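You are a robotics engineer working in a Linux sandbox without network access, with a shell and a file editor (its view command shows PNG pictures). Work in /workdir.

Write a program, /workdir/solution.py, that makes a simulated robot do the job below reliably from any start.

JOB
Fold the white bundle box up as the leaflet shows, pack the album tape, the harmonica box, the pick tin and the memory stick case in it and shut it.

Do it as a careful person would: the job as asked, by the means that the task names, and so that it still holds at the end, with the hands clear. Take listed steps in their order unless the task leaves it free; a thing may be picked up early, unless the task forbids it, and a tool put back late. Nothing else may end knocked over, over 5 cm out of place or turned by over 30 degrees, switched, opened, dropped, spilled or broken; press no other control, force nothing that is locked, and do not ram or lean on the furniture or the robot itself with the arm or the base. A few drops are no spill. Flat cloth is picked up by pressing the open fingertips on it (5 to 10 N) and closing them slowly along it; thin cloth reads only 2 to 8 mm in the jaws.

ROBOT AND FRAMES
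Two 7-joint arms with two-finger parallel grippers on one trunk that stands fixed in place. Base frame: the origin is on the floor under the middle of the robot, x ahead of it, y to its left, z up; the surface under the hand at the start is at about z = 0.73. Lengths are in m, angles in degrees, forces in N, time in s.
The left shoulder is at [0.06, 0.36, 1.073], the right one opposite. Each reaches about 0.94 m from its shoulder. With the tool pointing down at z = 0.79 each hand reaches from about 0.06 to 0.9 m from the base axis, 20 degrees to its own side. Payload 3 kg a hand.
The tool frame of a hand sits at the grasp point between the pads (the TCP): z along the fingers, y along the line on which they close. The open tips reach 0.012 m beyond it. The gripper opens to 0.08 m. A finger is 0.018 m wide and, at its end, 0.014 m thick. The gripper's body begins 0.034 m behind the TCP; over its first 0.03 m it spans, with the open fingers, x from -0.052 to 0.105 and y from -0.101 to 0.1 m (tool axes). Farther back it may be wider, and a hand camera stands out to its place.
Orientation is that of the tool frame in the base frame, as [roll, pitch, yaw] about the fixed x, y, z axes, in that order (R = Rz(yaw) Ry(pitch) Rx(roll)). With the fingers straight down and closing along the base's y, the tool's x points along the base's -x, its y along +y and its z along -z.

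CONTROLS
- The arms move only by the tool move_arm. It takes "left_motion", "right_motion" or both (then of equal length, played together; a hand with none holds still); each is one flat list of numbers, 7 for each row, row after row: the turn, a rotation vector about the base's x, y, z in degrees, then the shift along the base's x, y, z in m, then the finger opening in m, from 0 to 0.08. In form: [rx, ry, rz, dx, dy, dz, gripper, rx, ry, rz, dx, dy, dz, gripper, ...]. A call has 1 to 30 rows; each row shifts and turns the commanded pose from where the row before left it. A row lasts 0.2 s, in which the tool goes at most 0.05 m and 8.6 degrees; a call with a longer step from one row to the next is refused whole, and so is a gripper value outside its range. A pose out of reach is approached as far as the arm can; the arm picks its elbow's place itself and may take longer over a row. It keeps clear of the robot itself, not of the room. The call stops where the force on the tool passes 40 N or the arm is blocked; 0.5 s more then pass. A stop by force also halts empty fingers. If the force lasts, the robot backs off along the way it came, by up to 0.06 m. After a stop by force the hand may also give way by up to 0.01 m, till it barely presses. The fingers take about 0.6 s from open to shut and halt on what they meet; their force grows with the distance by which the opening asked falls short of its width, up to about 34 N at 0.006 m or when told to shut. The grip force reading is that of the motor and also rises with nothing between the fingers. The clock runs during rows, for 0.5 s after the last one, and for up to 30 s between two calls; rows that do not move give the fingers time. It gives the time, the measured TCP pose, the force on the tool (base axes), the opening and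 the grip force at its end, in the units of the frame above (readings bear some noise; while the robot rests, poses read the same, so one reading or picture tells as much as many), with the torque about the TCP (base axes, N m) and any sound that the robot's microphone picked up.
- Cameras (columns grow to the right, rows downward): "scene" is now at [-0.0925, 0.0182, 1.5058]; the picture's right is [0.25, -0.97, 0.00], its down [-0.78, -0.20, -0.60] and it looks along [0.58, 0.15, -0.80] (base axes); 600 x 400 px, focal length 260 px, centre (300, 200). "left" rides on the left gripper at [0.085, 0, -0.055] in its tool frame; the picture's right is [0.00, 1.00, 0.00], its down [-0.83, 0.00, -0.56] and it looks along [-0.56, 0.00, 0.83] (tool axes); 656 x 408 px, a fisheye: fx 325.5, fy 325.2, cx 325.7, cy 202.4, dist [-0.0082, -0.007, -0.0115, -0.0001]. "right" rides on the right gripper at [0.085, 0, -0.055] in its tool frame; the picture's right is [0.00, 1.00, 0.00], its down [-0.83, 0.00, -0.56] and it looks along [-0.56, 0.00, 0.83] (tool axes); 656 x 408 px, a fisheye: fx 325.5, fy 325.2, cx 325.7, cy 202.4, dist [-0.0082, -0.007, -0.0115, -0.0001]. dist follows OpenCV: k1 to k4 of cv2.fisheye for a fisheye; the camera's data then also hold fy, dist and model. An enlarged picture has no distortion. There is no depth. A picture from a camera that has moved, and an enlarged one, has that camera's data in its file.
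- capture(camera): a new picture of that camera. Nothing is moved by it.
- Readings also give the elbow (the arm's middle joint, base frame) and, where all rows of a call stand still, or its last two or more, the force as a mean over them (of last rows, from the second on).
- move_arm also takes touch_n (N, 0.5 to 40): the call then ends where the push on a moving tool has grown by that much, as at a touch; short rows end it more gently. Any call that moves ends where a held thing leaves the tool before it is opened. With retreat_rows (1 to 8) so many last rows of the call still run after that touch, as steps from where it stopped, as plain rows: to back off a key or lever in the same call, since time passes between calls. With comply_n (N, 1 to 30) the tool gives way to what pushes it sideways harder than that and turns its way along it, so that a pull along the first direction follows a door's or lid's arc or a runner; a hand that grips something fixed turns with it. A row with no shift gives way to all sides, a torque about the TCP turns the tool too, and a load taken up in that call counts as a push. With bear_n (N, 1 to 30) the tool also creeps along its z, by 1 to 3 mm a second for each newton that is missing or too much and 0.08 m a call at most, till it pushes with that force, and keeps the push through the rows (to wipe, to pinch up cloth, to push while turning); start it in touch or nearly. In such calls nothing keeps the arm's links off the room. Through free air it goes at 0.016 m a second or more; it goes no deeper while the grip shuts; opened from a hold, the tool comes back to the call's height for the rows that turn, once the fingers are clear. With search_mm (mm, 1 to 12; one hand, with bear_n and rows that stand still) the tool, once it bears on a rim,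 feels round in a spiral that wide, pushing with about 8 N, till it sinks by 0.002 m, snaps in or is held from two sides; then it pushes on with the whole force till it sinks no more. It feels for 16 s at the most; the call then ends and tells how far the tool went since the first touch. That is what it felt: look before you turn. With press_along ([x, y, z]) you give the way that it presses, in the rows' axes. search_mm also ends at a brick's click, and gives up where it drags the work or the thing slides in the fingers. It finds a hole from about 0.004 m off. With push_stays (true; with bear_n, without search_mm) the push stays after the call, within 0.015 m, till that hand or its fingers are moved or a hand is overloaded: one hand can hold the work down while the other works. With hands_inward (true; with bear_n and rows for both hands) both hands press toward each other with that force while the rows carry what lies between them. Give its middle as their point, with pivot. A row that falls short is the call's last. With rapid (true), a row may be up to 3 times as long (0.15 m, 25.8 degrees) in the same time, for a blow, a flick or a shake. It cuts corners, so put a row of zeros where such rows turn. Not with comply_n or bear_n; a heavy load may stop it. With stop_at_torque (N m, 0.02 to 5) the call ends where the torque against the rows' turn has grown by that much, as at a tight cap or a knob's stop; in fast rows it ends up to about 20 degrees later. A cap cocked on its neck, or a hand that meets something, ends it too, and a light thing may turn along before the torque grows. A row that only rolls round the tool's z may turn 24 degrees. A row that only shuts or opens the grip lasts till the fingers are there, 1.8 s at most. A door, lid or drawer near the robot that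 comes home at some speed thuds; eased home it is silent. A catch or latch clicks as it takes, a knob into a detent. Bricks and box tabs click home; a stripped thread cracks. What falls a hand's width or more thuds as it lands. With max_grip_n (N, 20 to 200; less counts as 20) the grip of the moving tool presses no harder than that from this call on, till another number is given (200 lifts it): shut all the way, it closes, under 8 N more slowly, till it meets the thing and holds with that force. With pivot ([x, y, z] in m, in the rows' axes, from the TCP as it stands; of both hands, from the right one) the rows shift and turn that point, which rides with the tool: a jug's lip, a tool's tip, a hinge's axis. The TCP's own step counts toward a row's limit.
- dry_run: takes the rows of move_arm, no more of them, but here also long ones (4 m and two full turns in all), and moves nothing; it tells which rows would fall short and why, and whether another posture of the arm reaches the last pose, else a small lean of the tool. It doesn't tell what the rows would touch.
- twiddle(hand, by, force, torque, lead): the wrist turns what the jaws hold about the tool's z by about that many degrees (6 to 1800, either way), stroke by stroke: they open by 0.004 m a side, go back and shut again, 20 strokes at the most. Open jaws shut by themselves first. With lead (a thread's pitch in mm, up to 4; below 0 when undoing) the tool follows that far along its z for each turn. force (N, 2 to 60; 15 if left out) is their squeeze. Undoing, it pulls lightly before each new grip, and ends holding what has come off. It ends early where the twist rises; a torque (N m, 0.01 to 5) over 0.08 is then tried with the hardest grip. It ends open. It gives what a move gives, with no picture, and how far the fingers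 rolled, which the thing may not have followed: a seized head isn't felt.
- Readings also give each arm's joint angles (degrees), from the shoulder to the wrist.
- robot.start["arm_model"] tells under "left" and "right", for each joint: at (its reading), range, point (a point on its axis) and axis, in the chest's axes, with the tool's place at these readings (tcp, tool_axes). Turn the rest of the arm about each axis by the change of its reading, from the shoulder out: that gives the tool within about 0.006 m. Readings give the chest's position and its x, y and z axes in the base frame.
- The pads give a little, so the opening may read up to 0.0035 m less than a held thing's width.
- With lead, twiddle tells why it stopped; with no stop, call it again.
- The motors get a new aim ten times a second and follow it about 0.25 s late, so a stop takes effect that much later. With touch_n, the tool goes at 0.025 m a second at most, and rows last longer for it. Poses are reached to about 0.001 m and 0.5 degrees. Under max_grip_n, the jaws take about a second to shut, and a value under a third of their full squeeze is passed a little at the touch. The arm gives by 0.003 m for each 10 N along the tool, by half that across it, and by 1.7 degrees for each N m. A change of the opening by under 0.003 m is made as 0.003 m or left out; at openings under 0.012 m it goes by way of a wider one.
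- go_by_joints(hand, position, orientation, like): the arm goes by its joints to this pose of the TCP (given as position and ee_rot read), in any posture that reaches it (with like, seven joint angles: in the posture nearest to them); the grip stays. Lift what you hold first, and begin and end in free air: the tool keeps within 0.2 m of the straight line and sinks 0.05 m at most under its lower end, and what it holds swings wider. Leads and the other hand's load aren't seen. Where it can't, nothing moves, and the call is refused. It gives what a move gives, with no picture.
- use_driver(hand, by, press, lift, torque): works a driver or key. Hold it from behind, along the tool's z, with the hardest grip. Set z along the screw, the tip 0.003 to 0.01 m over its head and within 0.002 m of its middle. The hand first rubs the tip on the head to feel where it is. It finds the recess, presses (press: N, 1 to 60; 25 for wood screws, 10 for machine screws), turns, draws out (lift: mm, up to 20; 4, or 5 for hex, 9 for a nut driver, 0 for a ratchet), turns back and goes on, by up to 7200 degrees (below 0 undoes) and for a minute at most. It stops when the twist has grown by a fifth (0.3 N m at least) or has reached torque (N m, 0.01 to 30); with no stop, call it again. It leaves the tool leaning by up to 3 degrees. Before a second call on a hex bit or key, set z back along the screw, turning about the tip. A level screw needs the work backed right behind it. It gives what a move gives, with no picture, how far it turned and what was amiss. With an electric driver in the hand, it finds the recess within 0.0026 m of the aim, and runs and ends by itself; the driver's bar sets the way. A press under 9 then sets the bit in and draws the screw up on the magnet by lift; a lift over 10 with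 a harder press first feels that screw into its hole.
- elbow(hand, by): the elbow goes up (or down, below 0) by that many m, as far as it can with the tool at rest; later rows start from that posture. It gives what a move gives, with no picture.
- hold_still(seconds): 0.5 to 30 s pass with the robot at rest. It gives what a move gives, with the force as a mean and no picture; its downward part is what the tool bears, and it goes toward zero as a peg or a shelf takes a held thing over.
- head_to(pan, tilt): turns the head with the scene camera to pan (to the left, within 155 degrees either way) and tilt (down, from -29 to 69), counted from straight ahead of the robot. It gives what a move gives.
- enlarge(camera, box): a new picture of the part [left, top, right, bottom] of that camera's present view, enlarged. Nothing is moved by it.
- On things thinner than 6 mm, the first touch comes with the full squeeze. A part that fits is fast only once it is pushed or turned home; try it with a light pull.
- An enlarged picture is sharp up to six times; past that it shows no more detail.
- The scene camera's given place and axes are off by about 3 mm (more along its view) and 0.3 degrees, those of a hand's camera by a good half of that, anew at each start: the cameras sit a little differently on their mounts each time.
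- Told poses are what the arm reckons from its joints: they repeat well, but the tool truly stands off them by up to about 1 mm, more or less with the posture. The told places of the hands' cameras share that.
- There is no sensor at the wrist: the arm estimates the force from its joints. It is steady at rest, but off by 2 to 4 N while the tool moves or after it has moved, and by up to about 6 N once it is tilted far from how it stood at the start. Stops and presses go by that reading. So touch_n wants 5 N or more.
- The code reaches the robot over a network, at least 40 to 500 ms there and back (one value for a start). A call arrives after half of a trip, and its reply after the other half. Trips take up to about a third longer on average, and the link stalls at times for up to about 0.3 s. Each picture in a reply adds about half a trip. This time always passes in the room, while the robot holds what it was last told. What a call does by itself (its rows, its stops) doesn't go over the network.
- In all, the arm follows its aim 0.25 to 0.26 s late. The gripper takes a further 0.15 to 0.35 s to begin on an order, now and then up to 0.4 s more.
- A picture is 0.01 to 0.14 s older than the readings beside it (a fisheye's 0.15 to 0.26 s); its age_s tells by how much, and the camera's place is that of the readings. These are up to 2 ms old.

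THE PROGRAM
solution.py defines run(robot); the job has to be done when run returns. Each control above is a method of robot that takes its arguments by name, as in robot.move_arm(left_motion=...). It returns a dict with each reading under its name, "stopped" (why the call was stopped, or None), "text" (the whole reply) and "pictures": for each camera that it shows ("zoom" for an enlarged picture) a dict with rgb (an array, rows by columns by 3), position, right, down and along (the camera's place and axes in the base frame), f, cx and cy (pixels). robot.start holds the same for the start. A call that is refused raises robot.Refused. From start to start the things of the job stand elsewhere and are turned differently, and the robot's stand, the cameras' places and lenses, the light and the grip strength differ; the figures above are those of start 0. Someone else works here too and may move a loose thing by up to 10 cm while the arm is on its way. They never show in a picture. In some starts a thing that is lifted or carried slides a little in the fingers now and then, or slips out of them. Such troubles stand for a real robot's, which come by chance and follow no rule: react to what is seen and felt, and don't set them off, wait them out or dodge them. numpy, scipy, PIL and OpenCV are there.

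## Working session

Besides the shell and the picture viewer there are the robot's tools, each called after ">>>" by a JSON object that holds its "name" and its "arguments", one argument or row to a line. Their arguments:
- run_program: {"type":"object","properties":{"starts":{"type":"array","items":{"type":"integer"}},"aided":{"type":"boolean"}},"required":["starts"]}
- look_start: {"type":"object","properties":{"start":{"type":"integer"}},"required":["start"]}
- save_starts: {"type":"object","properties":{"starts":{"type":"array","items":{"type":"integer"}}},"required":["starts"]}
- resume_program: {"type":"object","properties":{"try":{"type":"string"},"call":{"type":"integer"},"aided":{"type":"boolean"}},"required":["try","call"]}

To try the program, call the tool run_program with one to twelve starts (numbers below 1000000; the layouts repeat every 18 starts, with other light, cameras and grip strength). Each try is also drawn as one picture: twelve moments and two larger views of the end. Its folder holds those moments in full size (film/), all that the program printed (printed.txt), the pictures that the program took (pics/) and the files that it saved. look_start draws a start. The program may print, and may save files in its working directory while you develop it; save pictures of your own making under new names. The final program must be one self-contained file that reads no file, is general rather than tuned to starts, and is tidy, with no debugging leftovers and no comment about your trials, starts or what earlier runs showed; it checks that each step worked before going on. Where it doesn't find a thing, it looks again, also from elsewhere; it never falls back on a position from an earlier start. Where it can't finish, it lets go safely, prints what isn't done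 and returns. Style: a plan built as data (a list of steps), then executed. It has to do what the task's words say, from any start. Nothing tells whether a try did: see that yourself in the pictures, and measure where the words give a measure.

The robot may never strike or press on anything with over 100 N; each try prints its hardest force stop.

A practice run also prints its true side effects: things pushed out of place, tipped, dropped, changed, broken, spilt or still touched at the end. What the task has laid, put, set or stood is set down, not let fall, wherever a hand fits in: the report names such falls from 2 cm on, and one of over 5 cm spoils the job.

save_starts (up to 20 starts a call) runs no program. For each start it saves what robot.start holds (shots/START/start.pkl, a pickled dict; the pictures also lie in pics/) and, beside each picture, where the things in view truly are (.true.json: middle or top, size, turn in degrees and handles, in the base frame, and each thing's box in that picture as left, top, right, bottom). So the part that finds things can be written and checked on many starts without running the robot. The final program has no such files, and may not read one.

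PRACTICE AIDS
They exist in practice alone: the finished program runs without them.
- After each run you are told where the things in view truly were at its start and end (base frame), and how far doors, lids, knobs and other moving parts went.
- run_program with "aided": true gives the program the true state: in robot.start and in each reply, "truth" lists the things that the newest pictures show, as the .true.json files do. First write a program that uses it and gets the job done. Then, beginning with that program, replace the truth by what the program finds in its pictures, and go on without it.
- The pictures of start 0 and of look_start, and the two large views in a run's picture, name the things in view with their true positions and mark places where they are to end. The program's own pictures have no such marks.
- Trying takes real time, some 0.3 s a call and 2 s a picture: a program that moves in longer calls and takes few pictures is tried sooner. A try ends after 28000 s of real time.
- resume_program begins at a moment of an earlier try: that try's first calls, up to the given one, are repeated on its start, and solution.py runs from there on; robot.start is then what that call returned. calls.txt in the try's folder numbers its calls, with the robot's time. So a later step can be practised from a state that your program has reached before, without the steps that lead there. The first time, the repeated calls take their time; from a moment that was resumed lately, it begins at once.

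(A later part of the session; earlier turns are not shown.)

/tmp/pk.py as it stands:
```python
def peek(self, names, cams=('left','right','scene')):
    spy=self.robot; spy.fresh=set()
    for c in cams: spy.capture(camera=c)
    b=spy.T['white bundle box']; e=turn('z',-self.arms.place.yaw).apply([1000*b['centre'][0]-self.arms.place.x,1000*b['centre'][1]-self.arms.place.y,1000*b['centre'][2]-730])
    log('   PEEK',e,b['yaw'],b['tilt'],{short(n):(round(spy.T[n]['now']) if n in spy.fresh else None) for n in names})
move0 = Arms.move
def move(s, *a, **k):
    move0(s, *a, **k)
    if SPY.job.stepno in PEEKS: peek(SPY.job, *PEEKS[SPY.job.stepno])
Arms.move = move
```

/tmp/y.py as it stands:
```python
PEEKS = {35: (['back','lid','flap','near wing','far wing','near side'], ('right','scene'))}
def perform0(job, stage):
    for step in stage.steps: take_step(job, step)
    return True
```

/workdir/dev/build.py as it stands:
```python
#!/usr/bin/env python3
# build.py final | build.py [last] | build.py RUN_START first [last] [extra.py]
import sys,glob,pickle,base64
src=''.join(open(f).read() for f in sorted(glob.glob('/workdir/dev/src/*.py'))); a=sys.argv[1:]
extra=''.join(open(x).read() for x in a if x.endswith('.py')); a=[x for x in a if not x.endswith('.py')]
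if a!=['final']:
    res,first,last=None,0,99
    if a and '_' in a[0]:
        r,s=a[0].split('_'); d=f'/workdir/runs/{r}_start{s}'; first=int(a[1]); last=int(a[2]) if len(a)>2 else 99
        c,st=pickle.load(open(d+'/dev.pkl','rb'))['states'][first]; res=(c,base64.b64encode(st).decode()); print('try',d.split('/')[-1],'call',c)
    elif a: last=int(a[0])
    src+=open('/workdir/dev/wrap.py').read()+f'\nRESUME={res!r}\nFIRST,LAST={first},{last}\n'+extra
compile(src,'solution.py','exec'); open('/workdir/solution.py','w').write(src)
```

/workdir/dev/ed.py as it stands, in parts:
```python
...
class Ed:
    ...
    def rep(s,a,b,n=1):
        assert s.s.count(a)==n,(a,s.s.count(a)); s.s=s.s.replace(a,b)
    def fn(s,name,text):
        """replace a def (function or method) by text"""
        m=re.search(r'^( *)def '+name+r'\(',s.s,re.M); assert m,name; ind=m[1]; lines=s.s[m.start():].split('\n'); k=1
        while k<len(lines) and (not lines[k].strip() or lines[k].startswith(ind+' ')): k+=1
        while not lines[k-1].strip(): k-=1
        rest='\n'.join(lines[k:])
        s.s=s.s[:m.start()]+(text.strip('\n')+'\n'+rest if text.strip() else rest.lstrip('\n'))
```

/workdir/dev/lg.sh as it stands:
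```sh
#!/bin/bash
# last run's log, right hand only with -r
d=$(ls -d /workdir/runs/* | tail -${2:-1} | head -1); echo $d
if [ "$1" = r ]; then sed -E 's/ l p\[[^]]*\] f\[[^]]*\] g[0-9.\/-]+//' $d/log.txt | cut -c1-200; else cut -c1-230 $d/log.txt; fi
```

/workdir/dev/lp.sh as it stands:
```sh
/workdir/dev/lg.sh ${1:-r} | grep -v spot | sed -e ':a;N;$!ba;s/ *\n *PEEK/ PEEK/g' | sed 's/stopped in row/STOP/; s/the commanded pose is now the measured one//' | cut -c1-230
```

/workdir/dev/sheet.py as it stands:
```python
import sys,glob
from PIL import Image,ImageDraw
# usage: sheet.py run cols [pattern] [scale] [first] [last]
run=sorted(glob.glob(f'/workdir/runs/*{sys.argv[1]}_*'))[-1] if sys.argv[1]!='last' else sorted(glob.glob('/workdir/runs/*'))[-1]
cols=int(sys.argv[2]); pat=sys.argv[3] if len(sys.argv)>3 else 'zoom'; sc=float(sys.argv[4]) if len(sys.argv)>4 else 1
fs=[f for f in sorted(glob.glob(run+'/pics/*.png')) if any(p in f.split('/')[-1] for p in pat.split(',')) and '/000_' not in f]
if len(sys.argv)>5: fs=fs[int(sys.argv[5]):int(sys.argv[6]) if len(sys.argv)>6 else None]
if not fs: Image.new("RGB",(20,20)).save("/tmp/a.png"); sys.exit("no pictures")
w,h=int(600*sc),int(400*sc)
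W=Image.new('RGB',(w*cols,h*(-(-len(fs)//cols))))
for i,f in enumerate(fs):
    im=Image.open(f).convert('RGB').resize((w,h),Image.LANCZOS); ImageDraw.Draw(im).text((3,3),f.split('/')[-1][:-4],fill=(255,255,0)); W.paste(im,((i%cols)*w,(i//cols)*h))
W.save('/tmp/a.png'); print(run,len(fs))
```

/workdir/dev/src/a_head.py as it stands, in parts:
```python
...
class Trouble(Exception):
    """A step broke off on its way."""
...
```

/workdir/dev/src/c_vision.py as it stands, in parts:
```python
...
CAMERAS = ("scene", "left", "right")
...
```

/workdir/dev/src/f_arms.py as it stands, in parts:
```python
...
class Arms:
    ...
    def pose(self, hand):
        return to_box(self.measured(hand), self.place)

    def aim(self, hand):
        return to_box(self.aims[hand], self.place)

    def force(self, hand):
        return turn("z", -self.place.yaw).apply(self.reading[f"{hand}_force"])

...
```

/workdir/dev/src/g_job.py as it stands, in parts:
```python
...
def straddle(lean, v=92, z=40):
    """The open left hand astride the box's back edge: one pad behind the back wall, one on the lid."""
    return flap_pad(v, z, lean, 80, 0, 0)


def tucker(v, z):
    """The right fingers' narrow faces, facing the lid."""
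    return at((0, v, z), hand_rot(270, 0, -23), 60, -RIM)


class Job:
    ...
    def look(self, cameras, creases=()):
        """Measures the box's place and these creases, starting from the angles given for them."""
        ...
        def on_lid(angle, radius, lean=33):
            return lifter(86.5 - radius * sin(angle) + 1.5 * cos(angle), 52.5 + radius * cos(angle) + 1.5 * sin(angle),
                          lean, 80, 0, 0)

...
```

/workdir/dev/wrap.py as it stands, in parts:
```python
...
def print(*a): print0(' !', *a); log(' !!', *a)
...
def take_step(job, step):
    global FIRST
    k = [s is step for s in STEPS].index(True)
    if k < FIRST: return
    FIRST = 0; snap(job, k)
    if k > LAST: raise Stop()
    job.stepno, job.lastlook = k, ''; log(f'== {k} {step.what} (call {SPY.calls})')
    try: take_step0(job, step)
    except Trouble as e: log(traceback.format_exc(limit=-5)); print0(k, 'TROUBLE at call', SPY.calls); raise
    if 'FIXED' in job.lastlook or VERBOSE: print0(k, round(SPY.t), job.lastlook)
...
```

View /tmp/a.png

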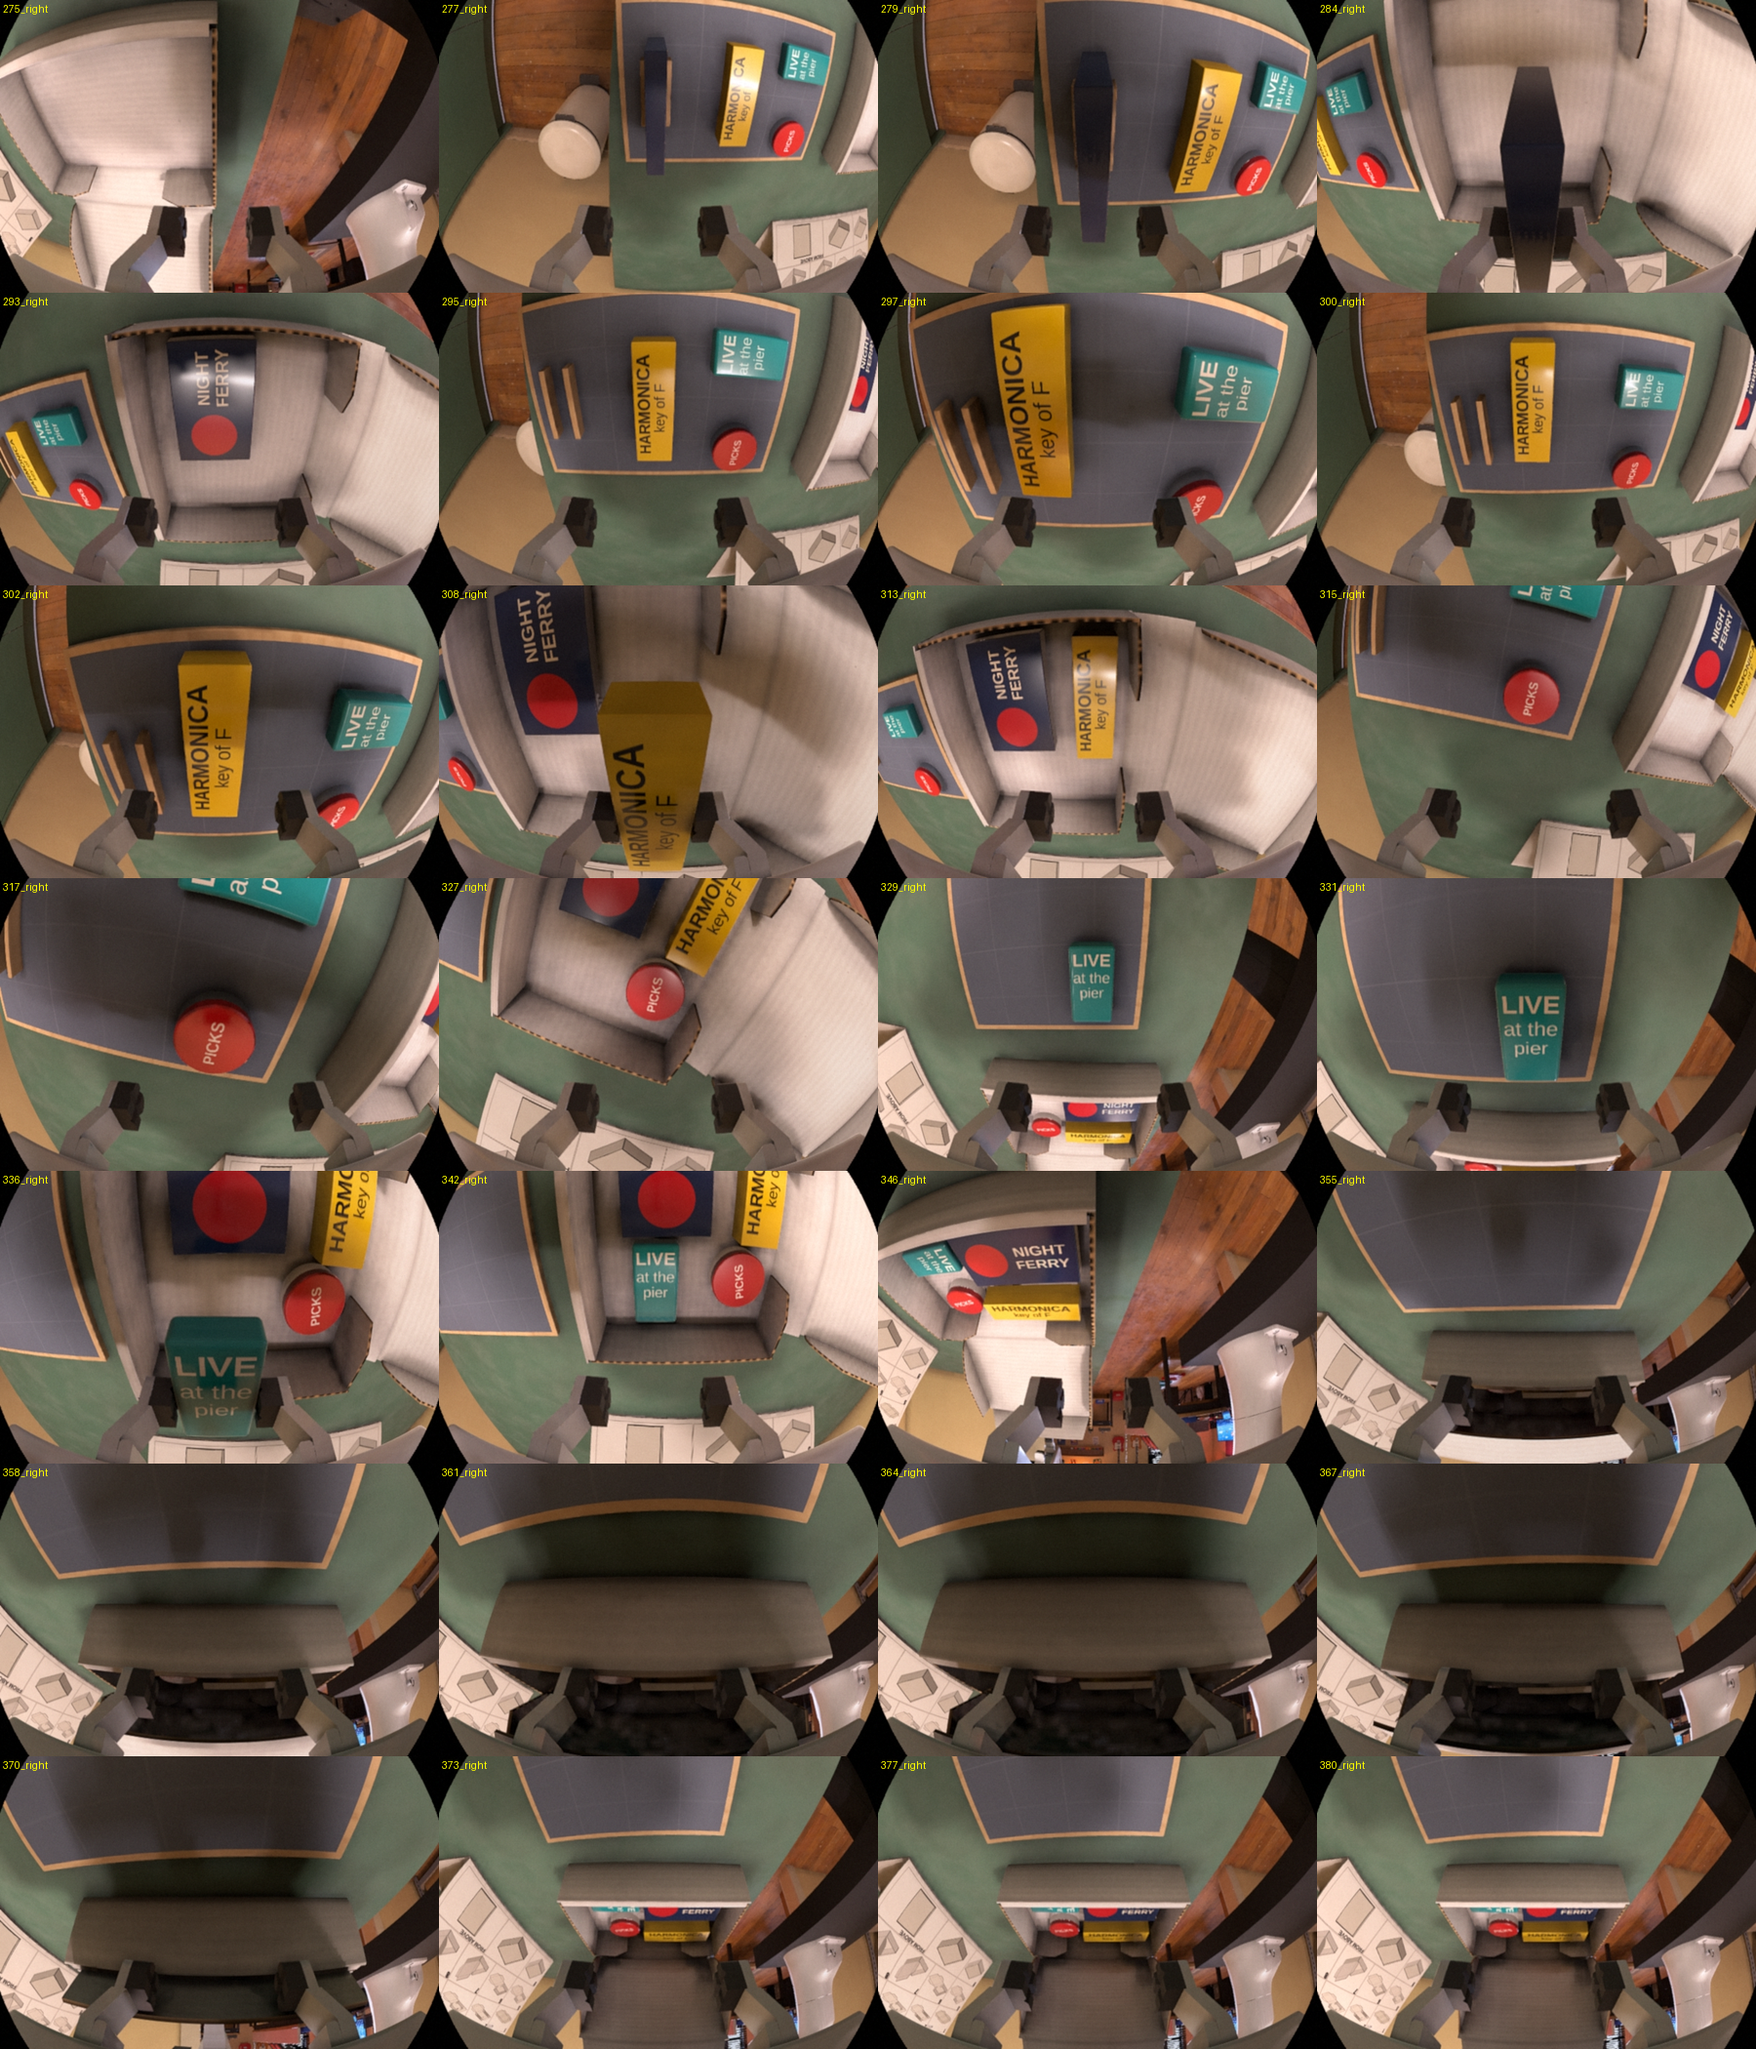

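```bash
cd /workdir/dev; export OMP_NUM_THREADS=1; cat ed.py; cat > /tmp/e.py <<'EOF'
import sys; sys.path.insert(0,'/workdir/dev')
from ed import Ed
with Ed('g_') as e:
    e.fn('shut_lid', '''    def tuck_flap(self, lean, back):
        """Bends the flap in over the front wall and lowers the lid. Tells whether both hands got there freely."""
        arms = self.arms
        arms.move(straddle(lean, back), tucker(-125, 66), step=15, spin=1.5)
        arms.move(right=[tucker(-95, 63), tucker(-71, 64.5)], step=4, hold=1)
        if arms.pose("right").point[1] > arms.aim("right").point[1] - 7:
            arms.move(straddle(15, back), step=3, spin=1.5, hold=1)
            if arms.force("left")[2] < 13:
                return True
        arms.move(straddle(29, back), step=3, spin=1.5)
        return False

    def shut_lid(self):
        arms = self.arms
        back = arms.aim("left").point[1] - straddle(29, 0).point[1]
        if not any(self.tuck_flap(lean, back) for lean in (24.5, 22.5, 27)):
            raise Trouble("the flap does not go behind the front wall")
        arms.move(right=tucker(-110, 70), step=8)
        arms.move([straddle(10, back), straddle(6.5, back)], step=3, spin=1.5, hold=5)
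        arms.move([straddle(10, back + 6, 50), straddle(10, back + 30, 160)], [tucker(-115, 70), tucker(-170, 150)], step=15)
        self.look(CAMERAS, {"back": 90, "lid": 90})
''')
EOF
python3 /tmp/e.py; python3 build.py 102_8 35 99 /tmp/pk.py /tmp/y.py
```

```text
import re
class Ed:
    def __init__(s,name):
        import glob; s.p=glob.glob(f'/workdir/dev/src/{name}*.py')[0] if '/' not in name else name; s.s=open(s.p).read()
    def __enter__(s): return s
    def __exit__(s,t,*a):
        if t is None: open(s.p,'w').write(s.s)
    def rep(s,a,b,n=1):
        assert s.s.count(a)==n,(a,s.s.count(a)); s.s=s.s.replace(a,b)
    def fn(s,name,text):
        """replace a def (function or method) by text"""
        m=re.search(r'^( *)def '+name+r'\(',s.s,re.M); assert m,name; ind=m[1]; lines=s.s[m.start():].split('\n'); k=1
        while k<len(lines) and (not lines[k].strip() or lines[k].startswith(ind+' ')): k+=1
        while not lines[k-1].strip(): k-=1
        rest='\n'.join(lines[k:])
        s.s=s.s[:m.start()]+(text.strip('\n')+'\n'+rest if text.strip() else rest.lstrip('\n'))
try 102_start8 call 308
```

>>> {"name": "resume_program", "arguments": {
  "try": "102_start8",
  "call": 308,
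  "aided": true
}}

```text
start 8: the program ran to its end; ended at 541 s after 10 calls; force stops 1, the hardest at 40 N; side effects: bundle lid is still touched; bundle flap is still touched; picture: runs/103_start8/film.png
truly, at the start (base frame, m): white bundle box middle [0.561, 0.267, 0.731], turned -2.0 degrees; album tape middle [0.572, -0.175, 0.773], turned -173.0 degrees; white bundle box inside top [0.562, 0.269, 0.733], turned -2.0 degrees; harmonica box middle [0.561, -0.085, 0.751], turned -173.0 degrees; pick tin middle [0.599, 0.005, 0.748], turned -173.0 degrees; memory stick case middle [0.505, -0.007, 0.747], turned -173.0 degrees; bundle goods board middle [0.56, -0.08, 0.742], turned -173.0 degrees; white bundle box front wall middle [0.558, 0.155, 0.731], turned to -0.0 degrees (shut 90.0, open 0.0); white bundle box wall top middle [0.557, 0.126, 0.731], turned to -0.0 degrees (shut 90.0, open 0.0); white bundle box left side middle [0.429, 0.271, 0.731], turned to 0.0 degrees (shut 90.0, open 0.0); white bundle box back wall middle [0.565, 0.379, 0.731], turned to -0.0 degrees (shut 90.0, open 0.0); white bundle box right side middle [0.694, 0.263, 0.731], turned to 0.0 degrees (shut 90.0, open 0.0); white bundle box inner wall middle [0.556, 0.097, 0.731], turned to -0.0 degrees (shut 90.0, open 0.0); white bundle box left front ear middle [0.426, 0.158, 0.731], turned to -0.0 degrees (shut 90.0, open 0.0); white bundle box right front ear middle [0.69, 0.15, 0.731], turned to -0.0 degrees (shut 90.0, open 0.0); white bundle box left back ear middle [0.433, 0.383, 0.731], turned to 0.0 degrees (shut 90.0, open 0.0)
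truly, at the end (base frame, m): white bundle box middle [0.508, 0.184, 0.731], turned 5.0 degrees; harmonica box middle [0.465, 0.237, 0.745], turned -175.0 degrees; pick tin middle [0.552, 0.234, 0.742], turned -163.0 degrees; white bundle box wall top middle [0.515, 0.1, 0.783], turned to 85.3 degrees (shut 90.0, open 0.0); white bundle box lid flap middle [0.514, 0.114, 0.819], turned to 94.4 degrees (shut 90.0, open 0.0); white bundle box front wall middle [0.516, 0.097, 0.757], turned to 89.5 degrees (shut 90.0, open 0.0); white bundle box lid middle [0.506, 0.196, 0.811], turned to 71.8 degrees (shut 90.0, open 0.0); white bundle box back wall middle [0.499, 0.271, 0.757], turned to 87.6 degrees (shut 90.0, open 0.0); white bundle box right back ear middle [0.578, 0.274, 0.757], turned to 89.5 degrees (shut 90.0, open 0.0); white bundle box left back ear middle [0.422, 0.259, 0.757], turned to 89.5 degrees (shut 90.0, open 0.0); white bundle box right lid wing middle [0.606, 0.195, 0.794], turned to 98.3 degrees (shut 90.0, open 0.0); white bundle box left lid wing middle [0.406, 0.176, 0.794], turned to 91.3 degrees (shut 90.0, open 0.0); white bundle box right side middle [0.614, 0.194, 0.757], turned to 89.6 degrees (shut 90.0, open 0.0); white bundle box left side middle [0.401, 0.174, 0.757], turned to 89.9 degrees (shut 90.0, open 0.0); bundle goods board middle [0.56, -0.08, 0.742], turned -173.0 degrees; box leaflet middle [0.879, 0.3, 0.863], turned -89.0 degrees
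truly, parts that move: white bundle box front wall turns from 90 (shut) to 0 (open) degrees: -0 at the start, -0 to 89.5 on the way, 89.5 at the end; white bundle box wall top turns from 90 (shut) to 0 (open) degrees: -0 at the start, -0 to 85.4 on the way, 85.3 at the end; white bundle box left side turns from 90 (shut) to 0 (open) degrees: 0 at the start, 0 to 90.3 on the way, 89.9 at the end; white bundle box back wall turns from 90 (shut) to 0 (open) degrees: -0 at the start, -0 to 90.5 on the way, 87.6 at the end; white bundle box right side turns from 90 (shut) to 0 (open) degrees: 0 at the start, 0 to 89.7 on the way, 89.6 at the end; white bundle box inner wall turns from 90 (shut) to 0 (open) degrees: -0 at the start, -0 to 93.9 on the way, 93.9 at the end; white bundle box left front ear turns from 90 (shut) to 0 (open) degrees: -0 at the start, -0 to 89.6 on the way, 89.6 at the end; white bundle box right front ear turns from 90 (shut) to 0 (open) degrees: -0 at the start, -0 to 89.6 on the way, 89.6 at the end
35 TROUBLE at call 315
CRASH Trouble('stopped in row 7 (left hand): the force on the tool passed its limit at 40 N')
END ns=90 fs=90 nfe=90 ffe=90 nbe=90 fbe=90 front=90 top=85 inner=94 back=88 lid=72 nw=91 fw=98 flap=94
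```

```bash
cd /workdir/dev; export OMP_NUM_THREADS=1; ./lp.sh x; python3 sheet.py last 2 right,scene 1.3 -5
```

```text
/workdir/runs/103_start8
== 35 tuck the flap in and press the lid home (call 308)
   309 move t534.9 l p[-0.3 65.1 70. ] f[1.9 0.3 0.5] g79.8/0 r p[  -2.3 -136.    73.2] f[ 1.3 -0.4 -0.1] g60.0/0 PEEK [-2.1 -0.2  1. ] 5.0 0 {'back': 90, 'lid': 70, 'flap': 56, 'nw': None, 'fw': None, 'ns': None}
   312 move t538.8 l p[-0.2 66.7 73.8] f[-0.9  4.3 10.9] g80.0/0 r p[ -1.8 -85.   69.3] f[ 2.4 -4.6 -4.5] g60.3/0 PEEK [-2.1 -0.2  1. ] 5.0 0 {'back': 90, 'lid': 66, 'flap': 96, 'nw': None, 'fw': None, 'ns': None}
   315 move t540.9 l p[ 0.5 64.6 76.1] f[2.  1.3 2.7] g80.0/0 r p[ -1.6 -87.1  67.2] f[ 0.7 -5.5 -1.9] g60.0/0 STOP 7 (left hand): the force on the tool passed its limit at 40 N (the readings are from after the stop); th
Traceback (most recent call last):
  File "solution.py", line 1239, in tuck_flap
    arms.move(straddle(15, back), step=3, spin=1.5, hold=1)
    ~~~~~~~~~^^^^^^^^^^^^^^^^^^^^^^^^^^^^^^^^^^^^^^^^^^^^^^
  File "solution.py", line 1501, in move
    move0(s, *a, **k)
    ~~~~~^^^^^^^^^^^^
  File "solution.py", line 598, in move
    self.follow({hand: [to_table(pose, self.place) for pose in path] for hand, path in paths.items()}, **manner)
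    ~~~~~~~~~~~^^^^^^^^^^^^^^^^^^^^^^^^^^^^^^^^^^^^^^^^^^^^^^^^^^^^^^^^^^^^^^^^^^^^^^^^^^^^^^^^^^^^^^^^^^^^^^^^^
  File "solution.py", line 622, in follow
    self.play(rows + [last] * hold, carrying, guard)
    ~~~~~~~~~^^^^^^^^^^^^^^^^^^^^^^^^^^^^^^^^^^^^^^^
  File "solution.py", line 647, in play
    raise Trouble(stop.split(" (the readings")[0])
<run_path>.Trouble: STOP 7 (left hand): the force on the tool passed its limit at 40 N

Traceback (most recent call last):
  File "solution.py", line 1482, in run
    try: run0(spy)
         ~~~~^^^^^
  File "solution.py", line 1369, in run
    if not perform(job, stage):
           ~~~~~~~^^^^^^^^^^^^
  File "solution.py", line 1468, in perform
    return perform0(job, stage)
  File "solution.py", line 1506, in perform0
    for step in stage.steps: take_step(job, step)
                             ~~~~~~~~~^^^^^^^^^^^
  File "solution.py", line 1463, in take_step
    try: take_step0(job, step)
         ~~~~~~~~~~^^^^^^^^^^^
  File "solution.py", line 1339, in take_step
    step.action(job, *step.arguments)
    ~~~~~~~~~~~^^^^^^^^^^^^^^^^^^^^^^
  File "solution.py", line 1248, in shut_lid
    if not any(self.tuck_flap(lean, back) for lean in (24.5, 22.5, 27)):
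           ~~~^^^^^^^^^^^^^^^^^^^^^^^^^^^^^^^^^^^^^^^^^^^^^^^^^^^^^^^^^
  File "solution.py", line 1248, in <genexpr>
    if not any(self.tuck_flap(lean, back) for lean in (24.5, 22.5, 27)):
               ~~~~~~~~~~~~~~^^^^^^^^^^^^
  File "solution.py", line 1239, in tuck_flap
    arms.move(straddle(15, back), step=3, spin=1.5, hold=1)
    ~~~~~~~~~^^^^^^^^^^^^^^^^^^^^^^^^^^^^^^^^^^^^^^^^^^^^^^
  File "solution.py", line 1501, in move
    move0(s, *a, **k)
    ~~~~~^^^^^^^^^^^^
  File "solution.py", line 598, in move
    self.follow({hand: [to_table(pose, self.place) for pose in path] for hand, path in paths.items()}, **manner)
    ~~~~~~~~~~~^^^^^^^^^^^^^^^^^^^^^^^^^^^^^^^^^^^^^^^^^^^^^^^^^^^^^^^^^^^^^^^^^^^^^^^^^^^^^^^^^^^^^^^^^^^^^^^^^
  File "solution.py", line 622, in follow
    self.play(rows + [last] * hold, carrying, guard)
    ~~~~~~~~~^^^^^^^^^^^^^^^^^^^^^^^^^^^^^^^^^^^^^^^
  File "solution.py", line 647, in play
    raise Trouble(stop.split(" (the readings")[0])
<run_path>.Trouble: STOP 7 (left hand): the force on the tool passed its limit at 40 N

/workdir/runs/103_start8 5
```

View /workdir/runs/103_start8/film.png

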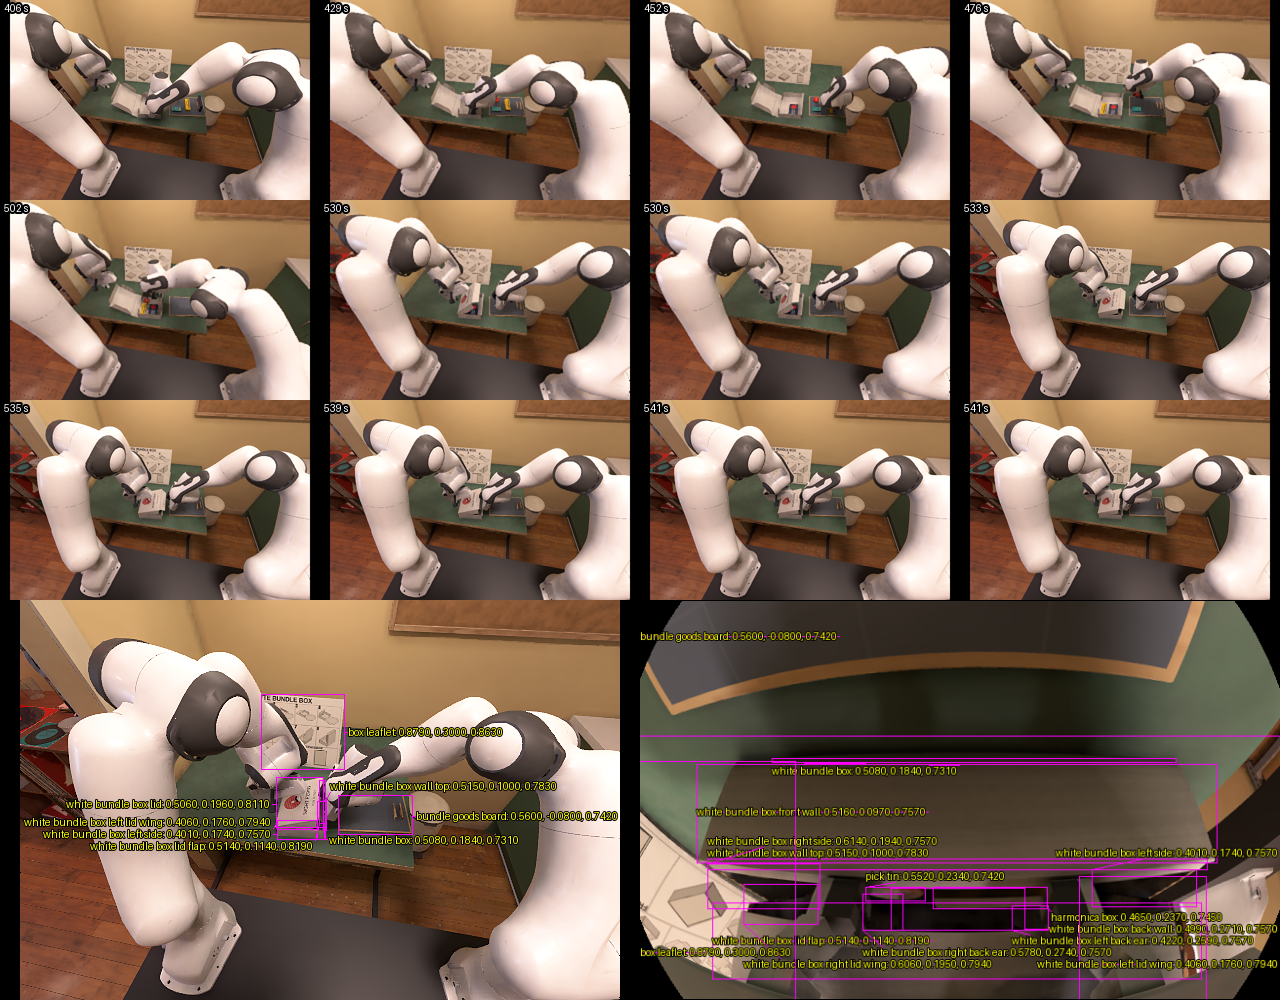

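```bash
cd /workdir/dev; export OMP_NUM_THREADS=1; cat > /tmp/e.py <<'EOF'
import sys; sys.path.insert(0,'/workdir/dev')
from ed import Ed
with Ed('g_') as e:
    e.fn('tuck_flap', '''    def tuck_flap(self, back, rise):
        """Bends the flap in over the front wall and lowers the lid. Tells whether both hands got there freely."""
        arms = self.arms
        arms.move(right=[tucker(-135, 125), tucker(-100, 119 + rise)], step=15)
        arms.move(right=[tucker(-88, 104 + rise), tucker(-68, 91 + rise)], step=4)
        arms.move(straddle(21, back), tucker(-68.5, 73), step=3, spin=1.5, hold=1)
        if arms.pose("right").point[1] > arms.aim("right").point[1] - 7:
            arms.move(straddle(15, back), tucker(-75, 67), step=3, spin=1.5, hold=1)
            if arms.force("left")[2] < 13:
                return True
        arms.move(straddle(29, back), tucker(-120, 80), step=8, spin=3)
        return False
''')
    e.rep("any(self.tuck_flap(lean, back) for lean in (24.5, 22.5, 27))","any(self.tuck_flap(back, rise) for rise in (0, 6, -5))")
    e.rep("tucker(-170, 80)], step=25)","tucker(-170, 110)], step=25)")
EOF
python3 /tmp/e.py; python3 build.py 102_8 35 99 /tmp/pk.py /tmp/y.py; sed -i 's/log(traceback.format_exc(limit=-5))/log(" @", [f.name+":"+str(f.lineno) for f in traceback.extract_tb(e.__traceback__)][-6:-2], str(e)[:150])/' wrap.py;  python3 build.py 102_8 35 99 /tmp/pk.py /tmp/y.py
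```

```text
try 102_start8 call 308
try 102_start8 call 308
```

>>> {"name": "resume_program", "arguments": {
  "try": "102_start8",
  "call": 308,
  "aided": true
}}

```text
start 8: the program ran to its end; ended at 568 s after 48 calls; force stops 0; side effects: bundle lid is still touched; picture: runs/104_start8/film.png
truly, at the start (base frame, m): white bundle box middle [0.561, 0.267, 0.731], turned -2.0 degrees; album tape middle [0.572, -0.175, 0.773], turned -173.0 degrees; white bundle box inside top [0.562, 0.269, 0.733], turned -2.0 degrees; harmonica box middle [0.561, -0.085, 0.751], turned -173.0 degrees; pick tin middle [0.599, 0.005, 0.748], turned -173.0 degrees; memory stick case middle [0.505, -0.007, 0.747], turned -173.0 degrees; bundle goods board middle [0.56, -0.08, 0.742], turned -173.0 degrees; white bundle box front wall middle [0.558, 0.155, 0.731], turned to -0.0 degrees (shut 90.0, open 0.0); white bundle box wall top middle [0.557, 0.126, 0.731], turned to -0.0 degrees (shut 90.0, open 0.0); white bundle box left side middle [0.429, 0.271, 0.731], turned to 0.0 degrees (shut 90.0, open 0.0); white bundle box back wall middle [0.565, 0.379, 0.731], turned to -0.0 degrees (shut 90.0, open 0.0); white bundle box right side middle [0.694, 0.263, 0.731], turned to 0.0 degrees (shut 90.0, open 0.0); white bundle box inner wall middle [0.556, 0.097, 0.731], turned to -0.0 degrees (shut 90.0, open 0.0); white bundle box left front ear middle [0.426, 0.158, 0.731], turned to -0.0 degrees (shut 90.0, open 0.0); white bundle box right front ear middle [0.69, 0.15, 0.731], turned to -0.0 degrees (shut 90.0, open 0.0); white bundle box left back ear middle [0.433, 0.383, 0.731], turned to 0.0 degrees (shut 90.0, open 0.0)
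truly, at the end (base frame, m): white bundle box middle [0.506, 0.191, 0.731], turned 5.0 degrees; harmonica box middle [0.464, 0.243, 0.745], turned -175.0 degrees; pick tin middle [0.551, 0.241, 0.742], turned -163.0 degrees; white bundle box lid middle [0.505, 0.203, 0.812], turned to 70.9 degrees (shut 90.0, open 0.0); white bundle box back wall middle [0.498, 0.278, 0.757], turned to 87.9 degrees (shut 90.0, open 0.0); white bundle box lid flap middle [0.514, 0.11, 0.829], turned to 56.8 degrees (shut 90.0, open 0.0); white bundle box wall top middle [0.514, 0.107, 0.783], turned to 85.3 degrees (shut 90.0, open 0.0); white bundle box front wall middle [0.515, 0.104, 0.757], turned to 89.5 degrees (shut 90.0, open 0.0); white bundle box right back ear middle [0.576, 0.281, 0.757], turned to 89.5 degrees (shut 90.0, open 0.0); white bundle box left back ear middle [0.421, 0.266, 0.757], turned to 89.5 degrees (shut 90.0, open 0.0); white bundle box right lid wing middle [0.605, 0.202, 0.795], turned to 97.8 degrees (shut 90.0, open 0.0); white bundle box left lid wing middle [0.405, 0.183, 0.795], turned to 91.2 degrees (shut 90.0, open 0.0); white bundle box right side middle [0.613, 0.201, 0.757], turned to 89.6 degrees (shut 90.0, open 0.0); white bundle box left side middle [0.4, 0.181, 0.757], turned to 89.9 degrees (shut 90.0, open 0.0); bundle goods board middle [0.56, -0.08, 0.742], turned -173.0 degrees; box leaflet middle [0.879, 0.3, 0.863], turned -89.0 degrees
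truly, parts that move: white bundle box front wall turns from 90 (shut) to 0 (open) degrees: -0 at the start, -0 to 89.5 on the way, 89.5 at the end; white bundle box wall top turns from 90 (shut) to 0 (open) degrees: -0 at the start, -0 to 85.3 on the way, 85.3 at the end; white bundle box left side turns from 90 (shut) to 0 (open) degrees: 0 at the start, 0 to 90 on the way, 89.9 at the end; white bundle box back wall turns from 90 (shut) to 0 (open) degrees: -0 at the start, -0 to 90.5 on the way, 87.9 at the end; white bundle box right side turns from 90 (shut) to 0 (open) degrees: 0 at the start, 0 to 89.6 on the way, 89.6 at the end; white bundle box inner wall turns from 90 (shut) to 0 (open) degrees: -0 at the start, -0 to 93.9 on the way, 93.9 at the end; white bundle box left front ear turns from 90 (shut) to 0 (open) degrees: -0 at the start, -0 to -0 on the way, -0 at the end; white bundle box right front ear turns from 90 (shut) to 0 (open) degrees: -0 at the start, -0 to -0 on the way, -0 at the end
35 TROUBLE at call 353
CRASH Trouble('the flap does not go behind the front wall')
END ns=90 fs=90 nbe=90 fbe=90 front=90 top=85 inner=94 back=88 lid=71 nw=91 fw=98 flap=57
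```

```bash
cd /workdir/dev; export OMP_NUM_THREADS=1; ./lp.sh x | head -30
```

```text
/workdir/runs/104_start8
== 35 tuck the flap in and press the lid home (call 308)
   309 move t535.5 l p[ 0.1 67.6 72.1] f[ 3.1 -0.5  1.3] g80.0/0 r p[  -2.3 -112.   126.2] f[ 1.5  0.7 -0.5] g60.0/0 PEEK [-2.1 -0.2  1. ] 5.0 0 {'back': 90, 'lid': 65, 'flap': 56, 'nw': 91, 'fw': 98, 'ns': None}
   312 move t538.4 l p[ 0.1 67.5 71.6] f[ 2.7  0.8 -0.6] g80.0/0 r p[ -1.9 -80.3  98.2] f[ 0.5 -1.7  0.2] g60.0/0 PEEK [-1.7  4.8  1. ] 5.0 0 {'back': 85, 'lid': 74, 'flap': 86, 'nw': 91, 'fw': None, 'ns': 90}
   315 move t540.8 l p[-0.5 65.1 70.1] f[-1.9  5.2  8.3] g79.4/0 r p[ -2.  -83.   80.5] f[ 0.2 -7.3  0.8] g60.0/0 PEEK [-2.5  6.9  1. ] 5.0 0 {'back': 86, 'lid': 78, 'flap': 86, 'nw': 91, 'fw': None, 'ns': 90}
   318 move t542.7 l p[-0.5 62.  73.8] f[-2.5  4.6 23.9] g80.0/0 r p[ -2.3 -86.5  73.8] f[-0.1 -1.4 -0.1] g60.0/0 PEEK [-2.5  6.9  1. ] 5.0 0 {'back': 90, 'lid': 74, 'flap': 91, 'nw': 91, 'fw': None, 'ns': 90}
   321 move t544.6 l p[-0.7 67.4 72.1] f[ 1.3 -1.6 -0.6] g80.0/0 r p[  -2.4 -131.9   86.5] f[ 0.2 -0.8 -0.4] g60.0/0 PEEK [-2.5  6.9  1. ] 5.0 0 {'back': 88, 'lid': 71, 'flap': 57, 'nw': 91, 'fw': 98, 'ns': 90}
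   324 move t546.8 l p[-0.7 67.2 72.2] f[ 1.4 -1.4 -0.5] g80.0/0 r p[  -1.8 -111.6  131.9] f[ 0.3 -0.6 -1.2] g60.0/0 PEEK [-2.5  6.9  1. ] 5.0 0 {'back': 88, 'lid': 70, 'flap': 57, 'nw': 91, 'fw': None, 'ns': 90}
   327 move t549.7 l p[-0.7 68.4 72. ] f[ 1.8  1.4 -0.3] g80.0/0 r p[ -1.8 -81.5 103.2] f[ 1.2 -4.6 -0.7] g60.0/0 PEEK [-2.5  6.9  1. ] 5.0 0 {'back': 86, 'lid': 73, 'flap': 76, 'nw': 91, 'fw': None, 'ns': 90}
   330 move t552.4 l p[-1.1 65.6 70. ] f[0.5 5.8 9.2] g79.4/0 r p[ -1.5 -84.   80.4] f[ 0.3 -9.3  3.2] g60.0/0 PEEK [-2.5  6.9  1. ] 5.0 0 {'back': 86, 'lid': 79, 'flap': 83, 'nw': 91, 'fw': None, 'ns': 90}
   333 move t554.4 l p[-0.9 62.4 73.5] f[-2.5  5.6 22.4] g80.0/0 r p[ -3.  -87.7  73.5] f[ 0.8 -3.6 -0.2] g60.0/0 PEEK [-2.5  6.9  1. ] 5.0 0 {'back': 90, 'lid': 74, 'flap': 88, 'nw': 91, 'fw': None, 'ns': 90}
   336 move t556.3 l p[-1.  68.1 71.9] f[ 2.6  0.2 -0.1] g79.8/0 r p[  -2.7 -132.1   86.1] f[ 0.7 -0.8 -0.3] g60.0/0 PEEK [-2.5  6.9  1. ] 5.0 0 {'back': 87, 'lid': 72, 'flap': 57, 'nw': 91, 'fw': 98, 'ns': 90}
   339 move t558.6 l p[-1.1 68.1 72. ] f[ 1.6 -0.3  0.2] g80.0/0 r p[  -3.  -112.3  119.8] f[-0.  -0.2 -1. ] g60.0/0 PEEK [-2.5  6.9  1. ] 5.0 0 {'back': 87, 'lid': 71, 'flap': 57, 'nw': 91, 'fw': 98, 'ns': None}
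   342 move t561.5 l p[-1.1 68.8 72. ] f[1.7 1.6 0.8] g80.0/0 r p[ -2.5 -81.3  92.3] f[ 0.2 -4.6 -0.1] g60.0/0 PEEK [-2.5  6.9  1. ] 5.0 0 {'back': 86, 'lid': 73, 'flap': 87, 'nw': 91, 'fw': 98, 'ns': 90}
   345 move t563.7 l p[-0.5 65.  70.1] f[2.9 4.9 5.9] g79.4/0 r p[ -2.1 -82.9  79.1] f[-0.2 -6.7  3.5] g60.0/0 PEEK [-2.5  6.9  1. ] 5.0 0 {'back': 87, 'lid': 78, 'flap': 88, 'nw': 91, 'fw': None, 'ns': 90}
   348 move t565.6 l p[-0.3 62.1 73.9] f[-2.3  4.1 24.1] g80.0/0 r p[ -3.4 -87.6  73. ] f[ 1.  -1.   0.8] g60.0/0 PEEK [-2.5  6.9  1. ] 5.0 0 {'back': 90, 'lid': 74, 'flap': 92, 'nw': 91, 'fw': None, 'ns': 90}
   351 move t567.6 l p[-1.  67.7 72. ] f[ 1.9 -0.5 -1. ] g80.0/0 r p[  -2.8 -132.9   86.1] f[ 0.5  0.2 -0.5] g60.0/0 PEEK [-2.5  6.9  1. ] 5.0 0 {'back': 88, 'lid': 71, 'flap': 57, 'nw': 91, 'fw': 98, 'ns': 90}
 @ ['take_step:1464'] the flap does not go behind the front wall
Traceback (most recent call last):
  File "solution.py", line 1483, in run
    try: run0(spy)
         ~~~~^^^^^
  File "solution.py", line 1370, in run
    if not perform(job, stage):
           ~~~~~~~^^^^^^^^^^^^
  File "solution.py", line 1469, in perform
    return perform0(job, stage)
  File "solution.py", line 1507, in perform0
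    for step in stage.steps: take_step(job, step)
                             ~~~~~~~~~^^^^^^^^^^^
```

```bash
cd /workdir/dev; export OMP_NUM_THREADS=1; cat > /tmp/e.py <<'EOF'
import sys; sys.path.insert(0,'/workdir/dev')
from ed import Ed
with Ed('g_') as e:
    e.fn('tuck_flap', '''    def tuck_flap(self, rise):
        """Bends the flap in over the front wall and lowers the lid. Tells whether both hands got there freely."""
        arms = self.arms
        arms.move(straddle(33), [tucker(-135, 125), tucker(-100, 119 + rise)], step=15, spin=2)
        arms.move(right=[tucker(-88, 104 + rise), tucker(-65, 91 + rise)], step=4)
        arms.move(straddle(23), tucker(-66, 73), step=3, spin=1.5, hold=1)
        if arms.pose("right").point[1] > arms.aim("right").point[1] - 7:
            arms.move(straddle(16), tucker(-73, 67), step=3, spin=1.5, hold=1)
            if arms.force("left")[2] < 13:
                return True
        arms.move(straddle(33), tucker(-120, 80), step=8, spin=3)
        return False
''')
    e.fn('shut_lid','''    def shut_lid(self):
        arms = self.arms
        if not any(self.tuck_flap(rise) for rise in (0, 6, -5)):
            raise Trouble("the flap does not go behind the front wall")
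        arms.move(right=tucker(-110, 70), step=8)
        arms.move([straddle(10), straddle(6.5)], step=3, spin=1.5, hold=5)
        arms.move([straddle(10, 94, 50), straddle(10, 120, 160)], [tucker(-115, 70), tucker(-170, 150)], step=15)
        self.look(CAMERAS, {"back": 90, "lid": 90})
''')
    e.rep("def straddle(lean, v=92, z=40)","def straddle(lean, v=87, z=40)")
    e.rep('''tucker(-170, 110)], step=25)
        arms.move([on_lid(55, 82, 30), straddle(29, 97), straddle(29)], step=6, spin=3, hold=1)
''','''tucker(-130, 60), tucker(-102, 24)], step=25)
        arms.move([on_lid(55, 82, 32), straddle(33, 97), straddle(33, 85)], tucker(-88, 24), step=6, spin=3, hold=1)
        arms.move(straddle(33), [tucker(-135, 35), tucker(-170, 110)], step=20)
''')
EOF
python3 /tmp/e.py; cat > /tmp/y.py <<'EOF'
PEEKS = {k: (['back','lid','flap'], ('right','scene')) for k in (34,35)}
def perform0(job, stage):
    try:
        for step in stage.steps: take_step(job, step)
    except Trouble as e: print(e); return False
    return True
EOF
python3 build.py 102_8 34 99 /tmp/pk.py /tmp/y.py
```

```text
try 102_start8 call 294
```

>>> {"name": "resume_program", "arguments": {
  "try": "102_start8",
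  "call": 294,
  "aided": true
}}

```text
start 8: the program ran to its end; ended at 558 s after 62 calls; force stops 0; side effects: none; picture: runs/105_start8/film.png
truly, at the start (base frame, m): white bundle box middle [0.561, 0.267, 0.731], turned -2.0 degrees; album tape middle [0.572, -0.175, 0.773], turned -173.0 degrees; white bundle box inside top [0.562, 0.269, 0.733], turned -2.0 degrees; harmonica box middle [0.561, -0.085, 0.751], turned -173.0 degrees; pick tin middle [0.599, 0.005, 0.748], turned -173.0 degrees; memory stick case middle [0.505, -0.007, 0.747], turned -173.0 degrees; bundle goods board middle [0.56, -0.08, 0.742], turned -173.0 degrees; white bundle box front wall middle [0.558, 0.155, 0.731], turned to -0.0 degrees (shut 90.0, open 0.0); white bundle box wall top middle [0.557, 0.126, 0.731], turned to -0.0 degrees (shut 90.0, open 0.0); white bundle box left side middle [0.429, 0.271, 0.731], turned to 0.0 degrees (shut 90.0, open 0.0); white bundle box back wall middle [0.565, 0.379, 0.731], turned to -0.0 degrees (shut 90.0, open 0.0); white bundle box right side middle [0.694, 0.263, 0.731], turned to 0.0 degrees (shut 90.0, open 0.0); white bundle box inner wall middle [0.556, 0.097, 0.731], turned to -0.0 degrees (shut 90.0, open 0.0); white bundle box left front ear middle [0.426, 0.158, 0.731], turned to -0.0 degrees (shut 90.0, open 0.0); white bundle box right front ear middle [0.69, 0.15, 0.731], turned to -0.0 degrees (shut 90.0, open 0.0); white bundle box left back ear middle [0.433, 0.383, 0.731], turned to 0.0 degrees (shut 90.0, open 0.0)
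truly, at the end (base frame, m): white bundle box middle [0.508, 0.18, 0.731], turned 5.0 degrees; white bundle box wall top middle [0.516, 0.097, 0.783], turned to 84.9 degrees (shut 90.0, open 0.0); white bundle box lid middle [0.508, 0.187, 0.78], turned to 93.8 degrees (shut 90.0, open 0.0); white bundle box back wall middle [0.5, 0.267, 0.757], turned to 87.6 degrees (shut 90.0, open 0.0); white bundle box front wall middle [0.516, 0.094, 0.757], turned to 89.5 degrees (shut 90.0, open 0.0); white bundle box inner wall middle [0.516, 0.101, 0.758], turned to 94.2 degrees (shut 90.0, open 0.0); white bundle box lid flap middle [0.515, 0.105, 0.757], turned to 86.0 degrees (shut 90.0, open 0.0); white bundle box left front ear middle [0.439, 0.09, 0.757], turned to 89.6 degrees (shut 90.0, open 0.0); bundle goods board middle [0.56, -0.08, 0.742], turned -173.0 degrees; white bundle box left lid wing middle [0.406, 0.175, 0.76], turned to 89.6 degrees (shut 90.0, open 0.0); white bundle box right side middle [0.615, 0.19, 0.757], turned to 89.6 degrees (shut 90.0, open 0.0); white bundle box left side middle [0.402, 0.17, 0.757], turned to 90.0 degrees (shut 90.0, open 0.0); box leaflet middle [0.879, 0.3, 0.863], turned -89.0 degrees
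truly, parts that move: white bundle box front wall turns from 90 (shut) to 0 (open) degrees: -0 at the start, -0 to 90.5 on the way, 89.5 at the end; white bundle box wall top turns from 90 (shut) to 0 (open) degrees: -0 at the start, -0 to 85.4 on the way, 84.9 at the end; white bundle box left side turns from 90 (shut) to 0 (open) degrees: 0 at the start, 0 to 90.3 on the way, 90 at the end; white bundle box back wall turns from 90 (shut) to 0 (open) degrees: -0 at the start, -0 to 90.6 on the way, 87.6 at the end; white bundle box right side turns from 90 (shut) to 0 (open) degrees: 0 at the start, 0 to 89.7 on the way, 89.6 at the end; white bundle box inner wall turns from 90 (shut) to 0 (open) degrees: -0 at the start, -0 to 94.2 on the way, 94.2 at the end; white bundle box left front ear turns from 90 (shut) to 0 (open) degrees: -0 at the start, -0 to 90.1 on the way, 89.6 at the end; white bundle box right front ear turns from 90 (shut) to 0 (open) degrees: -0 at the start, -0 to 89.6 on the way, 89.6 at the end
34 537 err 2.5 -0.2 yaw 5.0/5 back=90~2/90 lid=63~3/62 flap=49~5/43 FIXED flap
35 556 err 1.5 -0.2 yaw 5.2/5 back=87~1/88 lid=116~2/94 (flap 43/86) FIXED lid
 ! The box is folded, packed and shut.
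END ns=90 fs=90 nfe=90 ffe=90 nbe=90 fbe=89 front=90 top=85 inner=94 back=88 lid=94 nw=90 fw=98 flap=86
```

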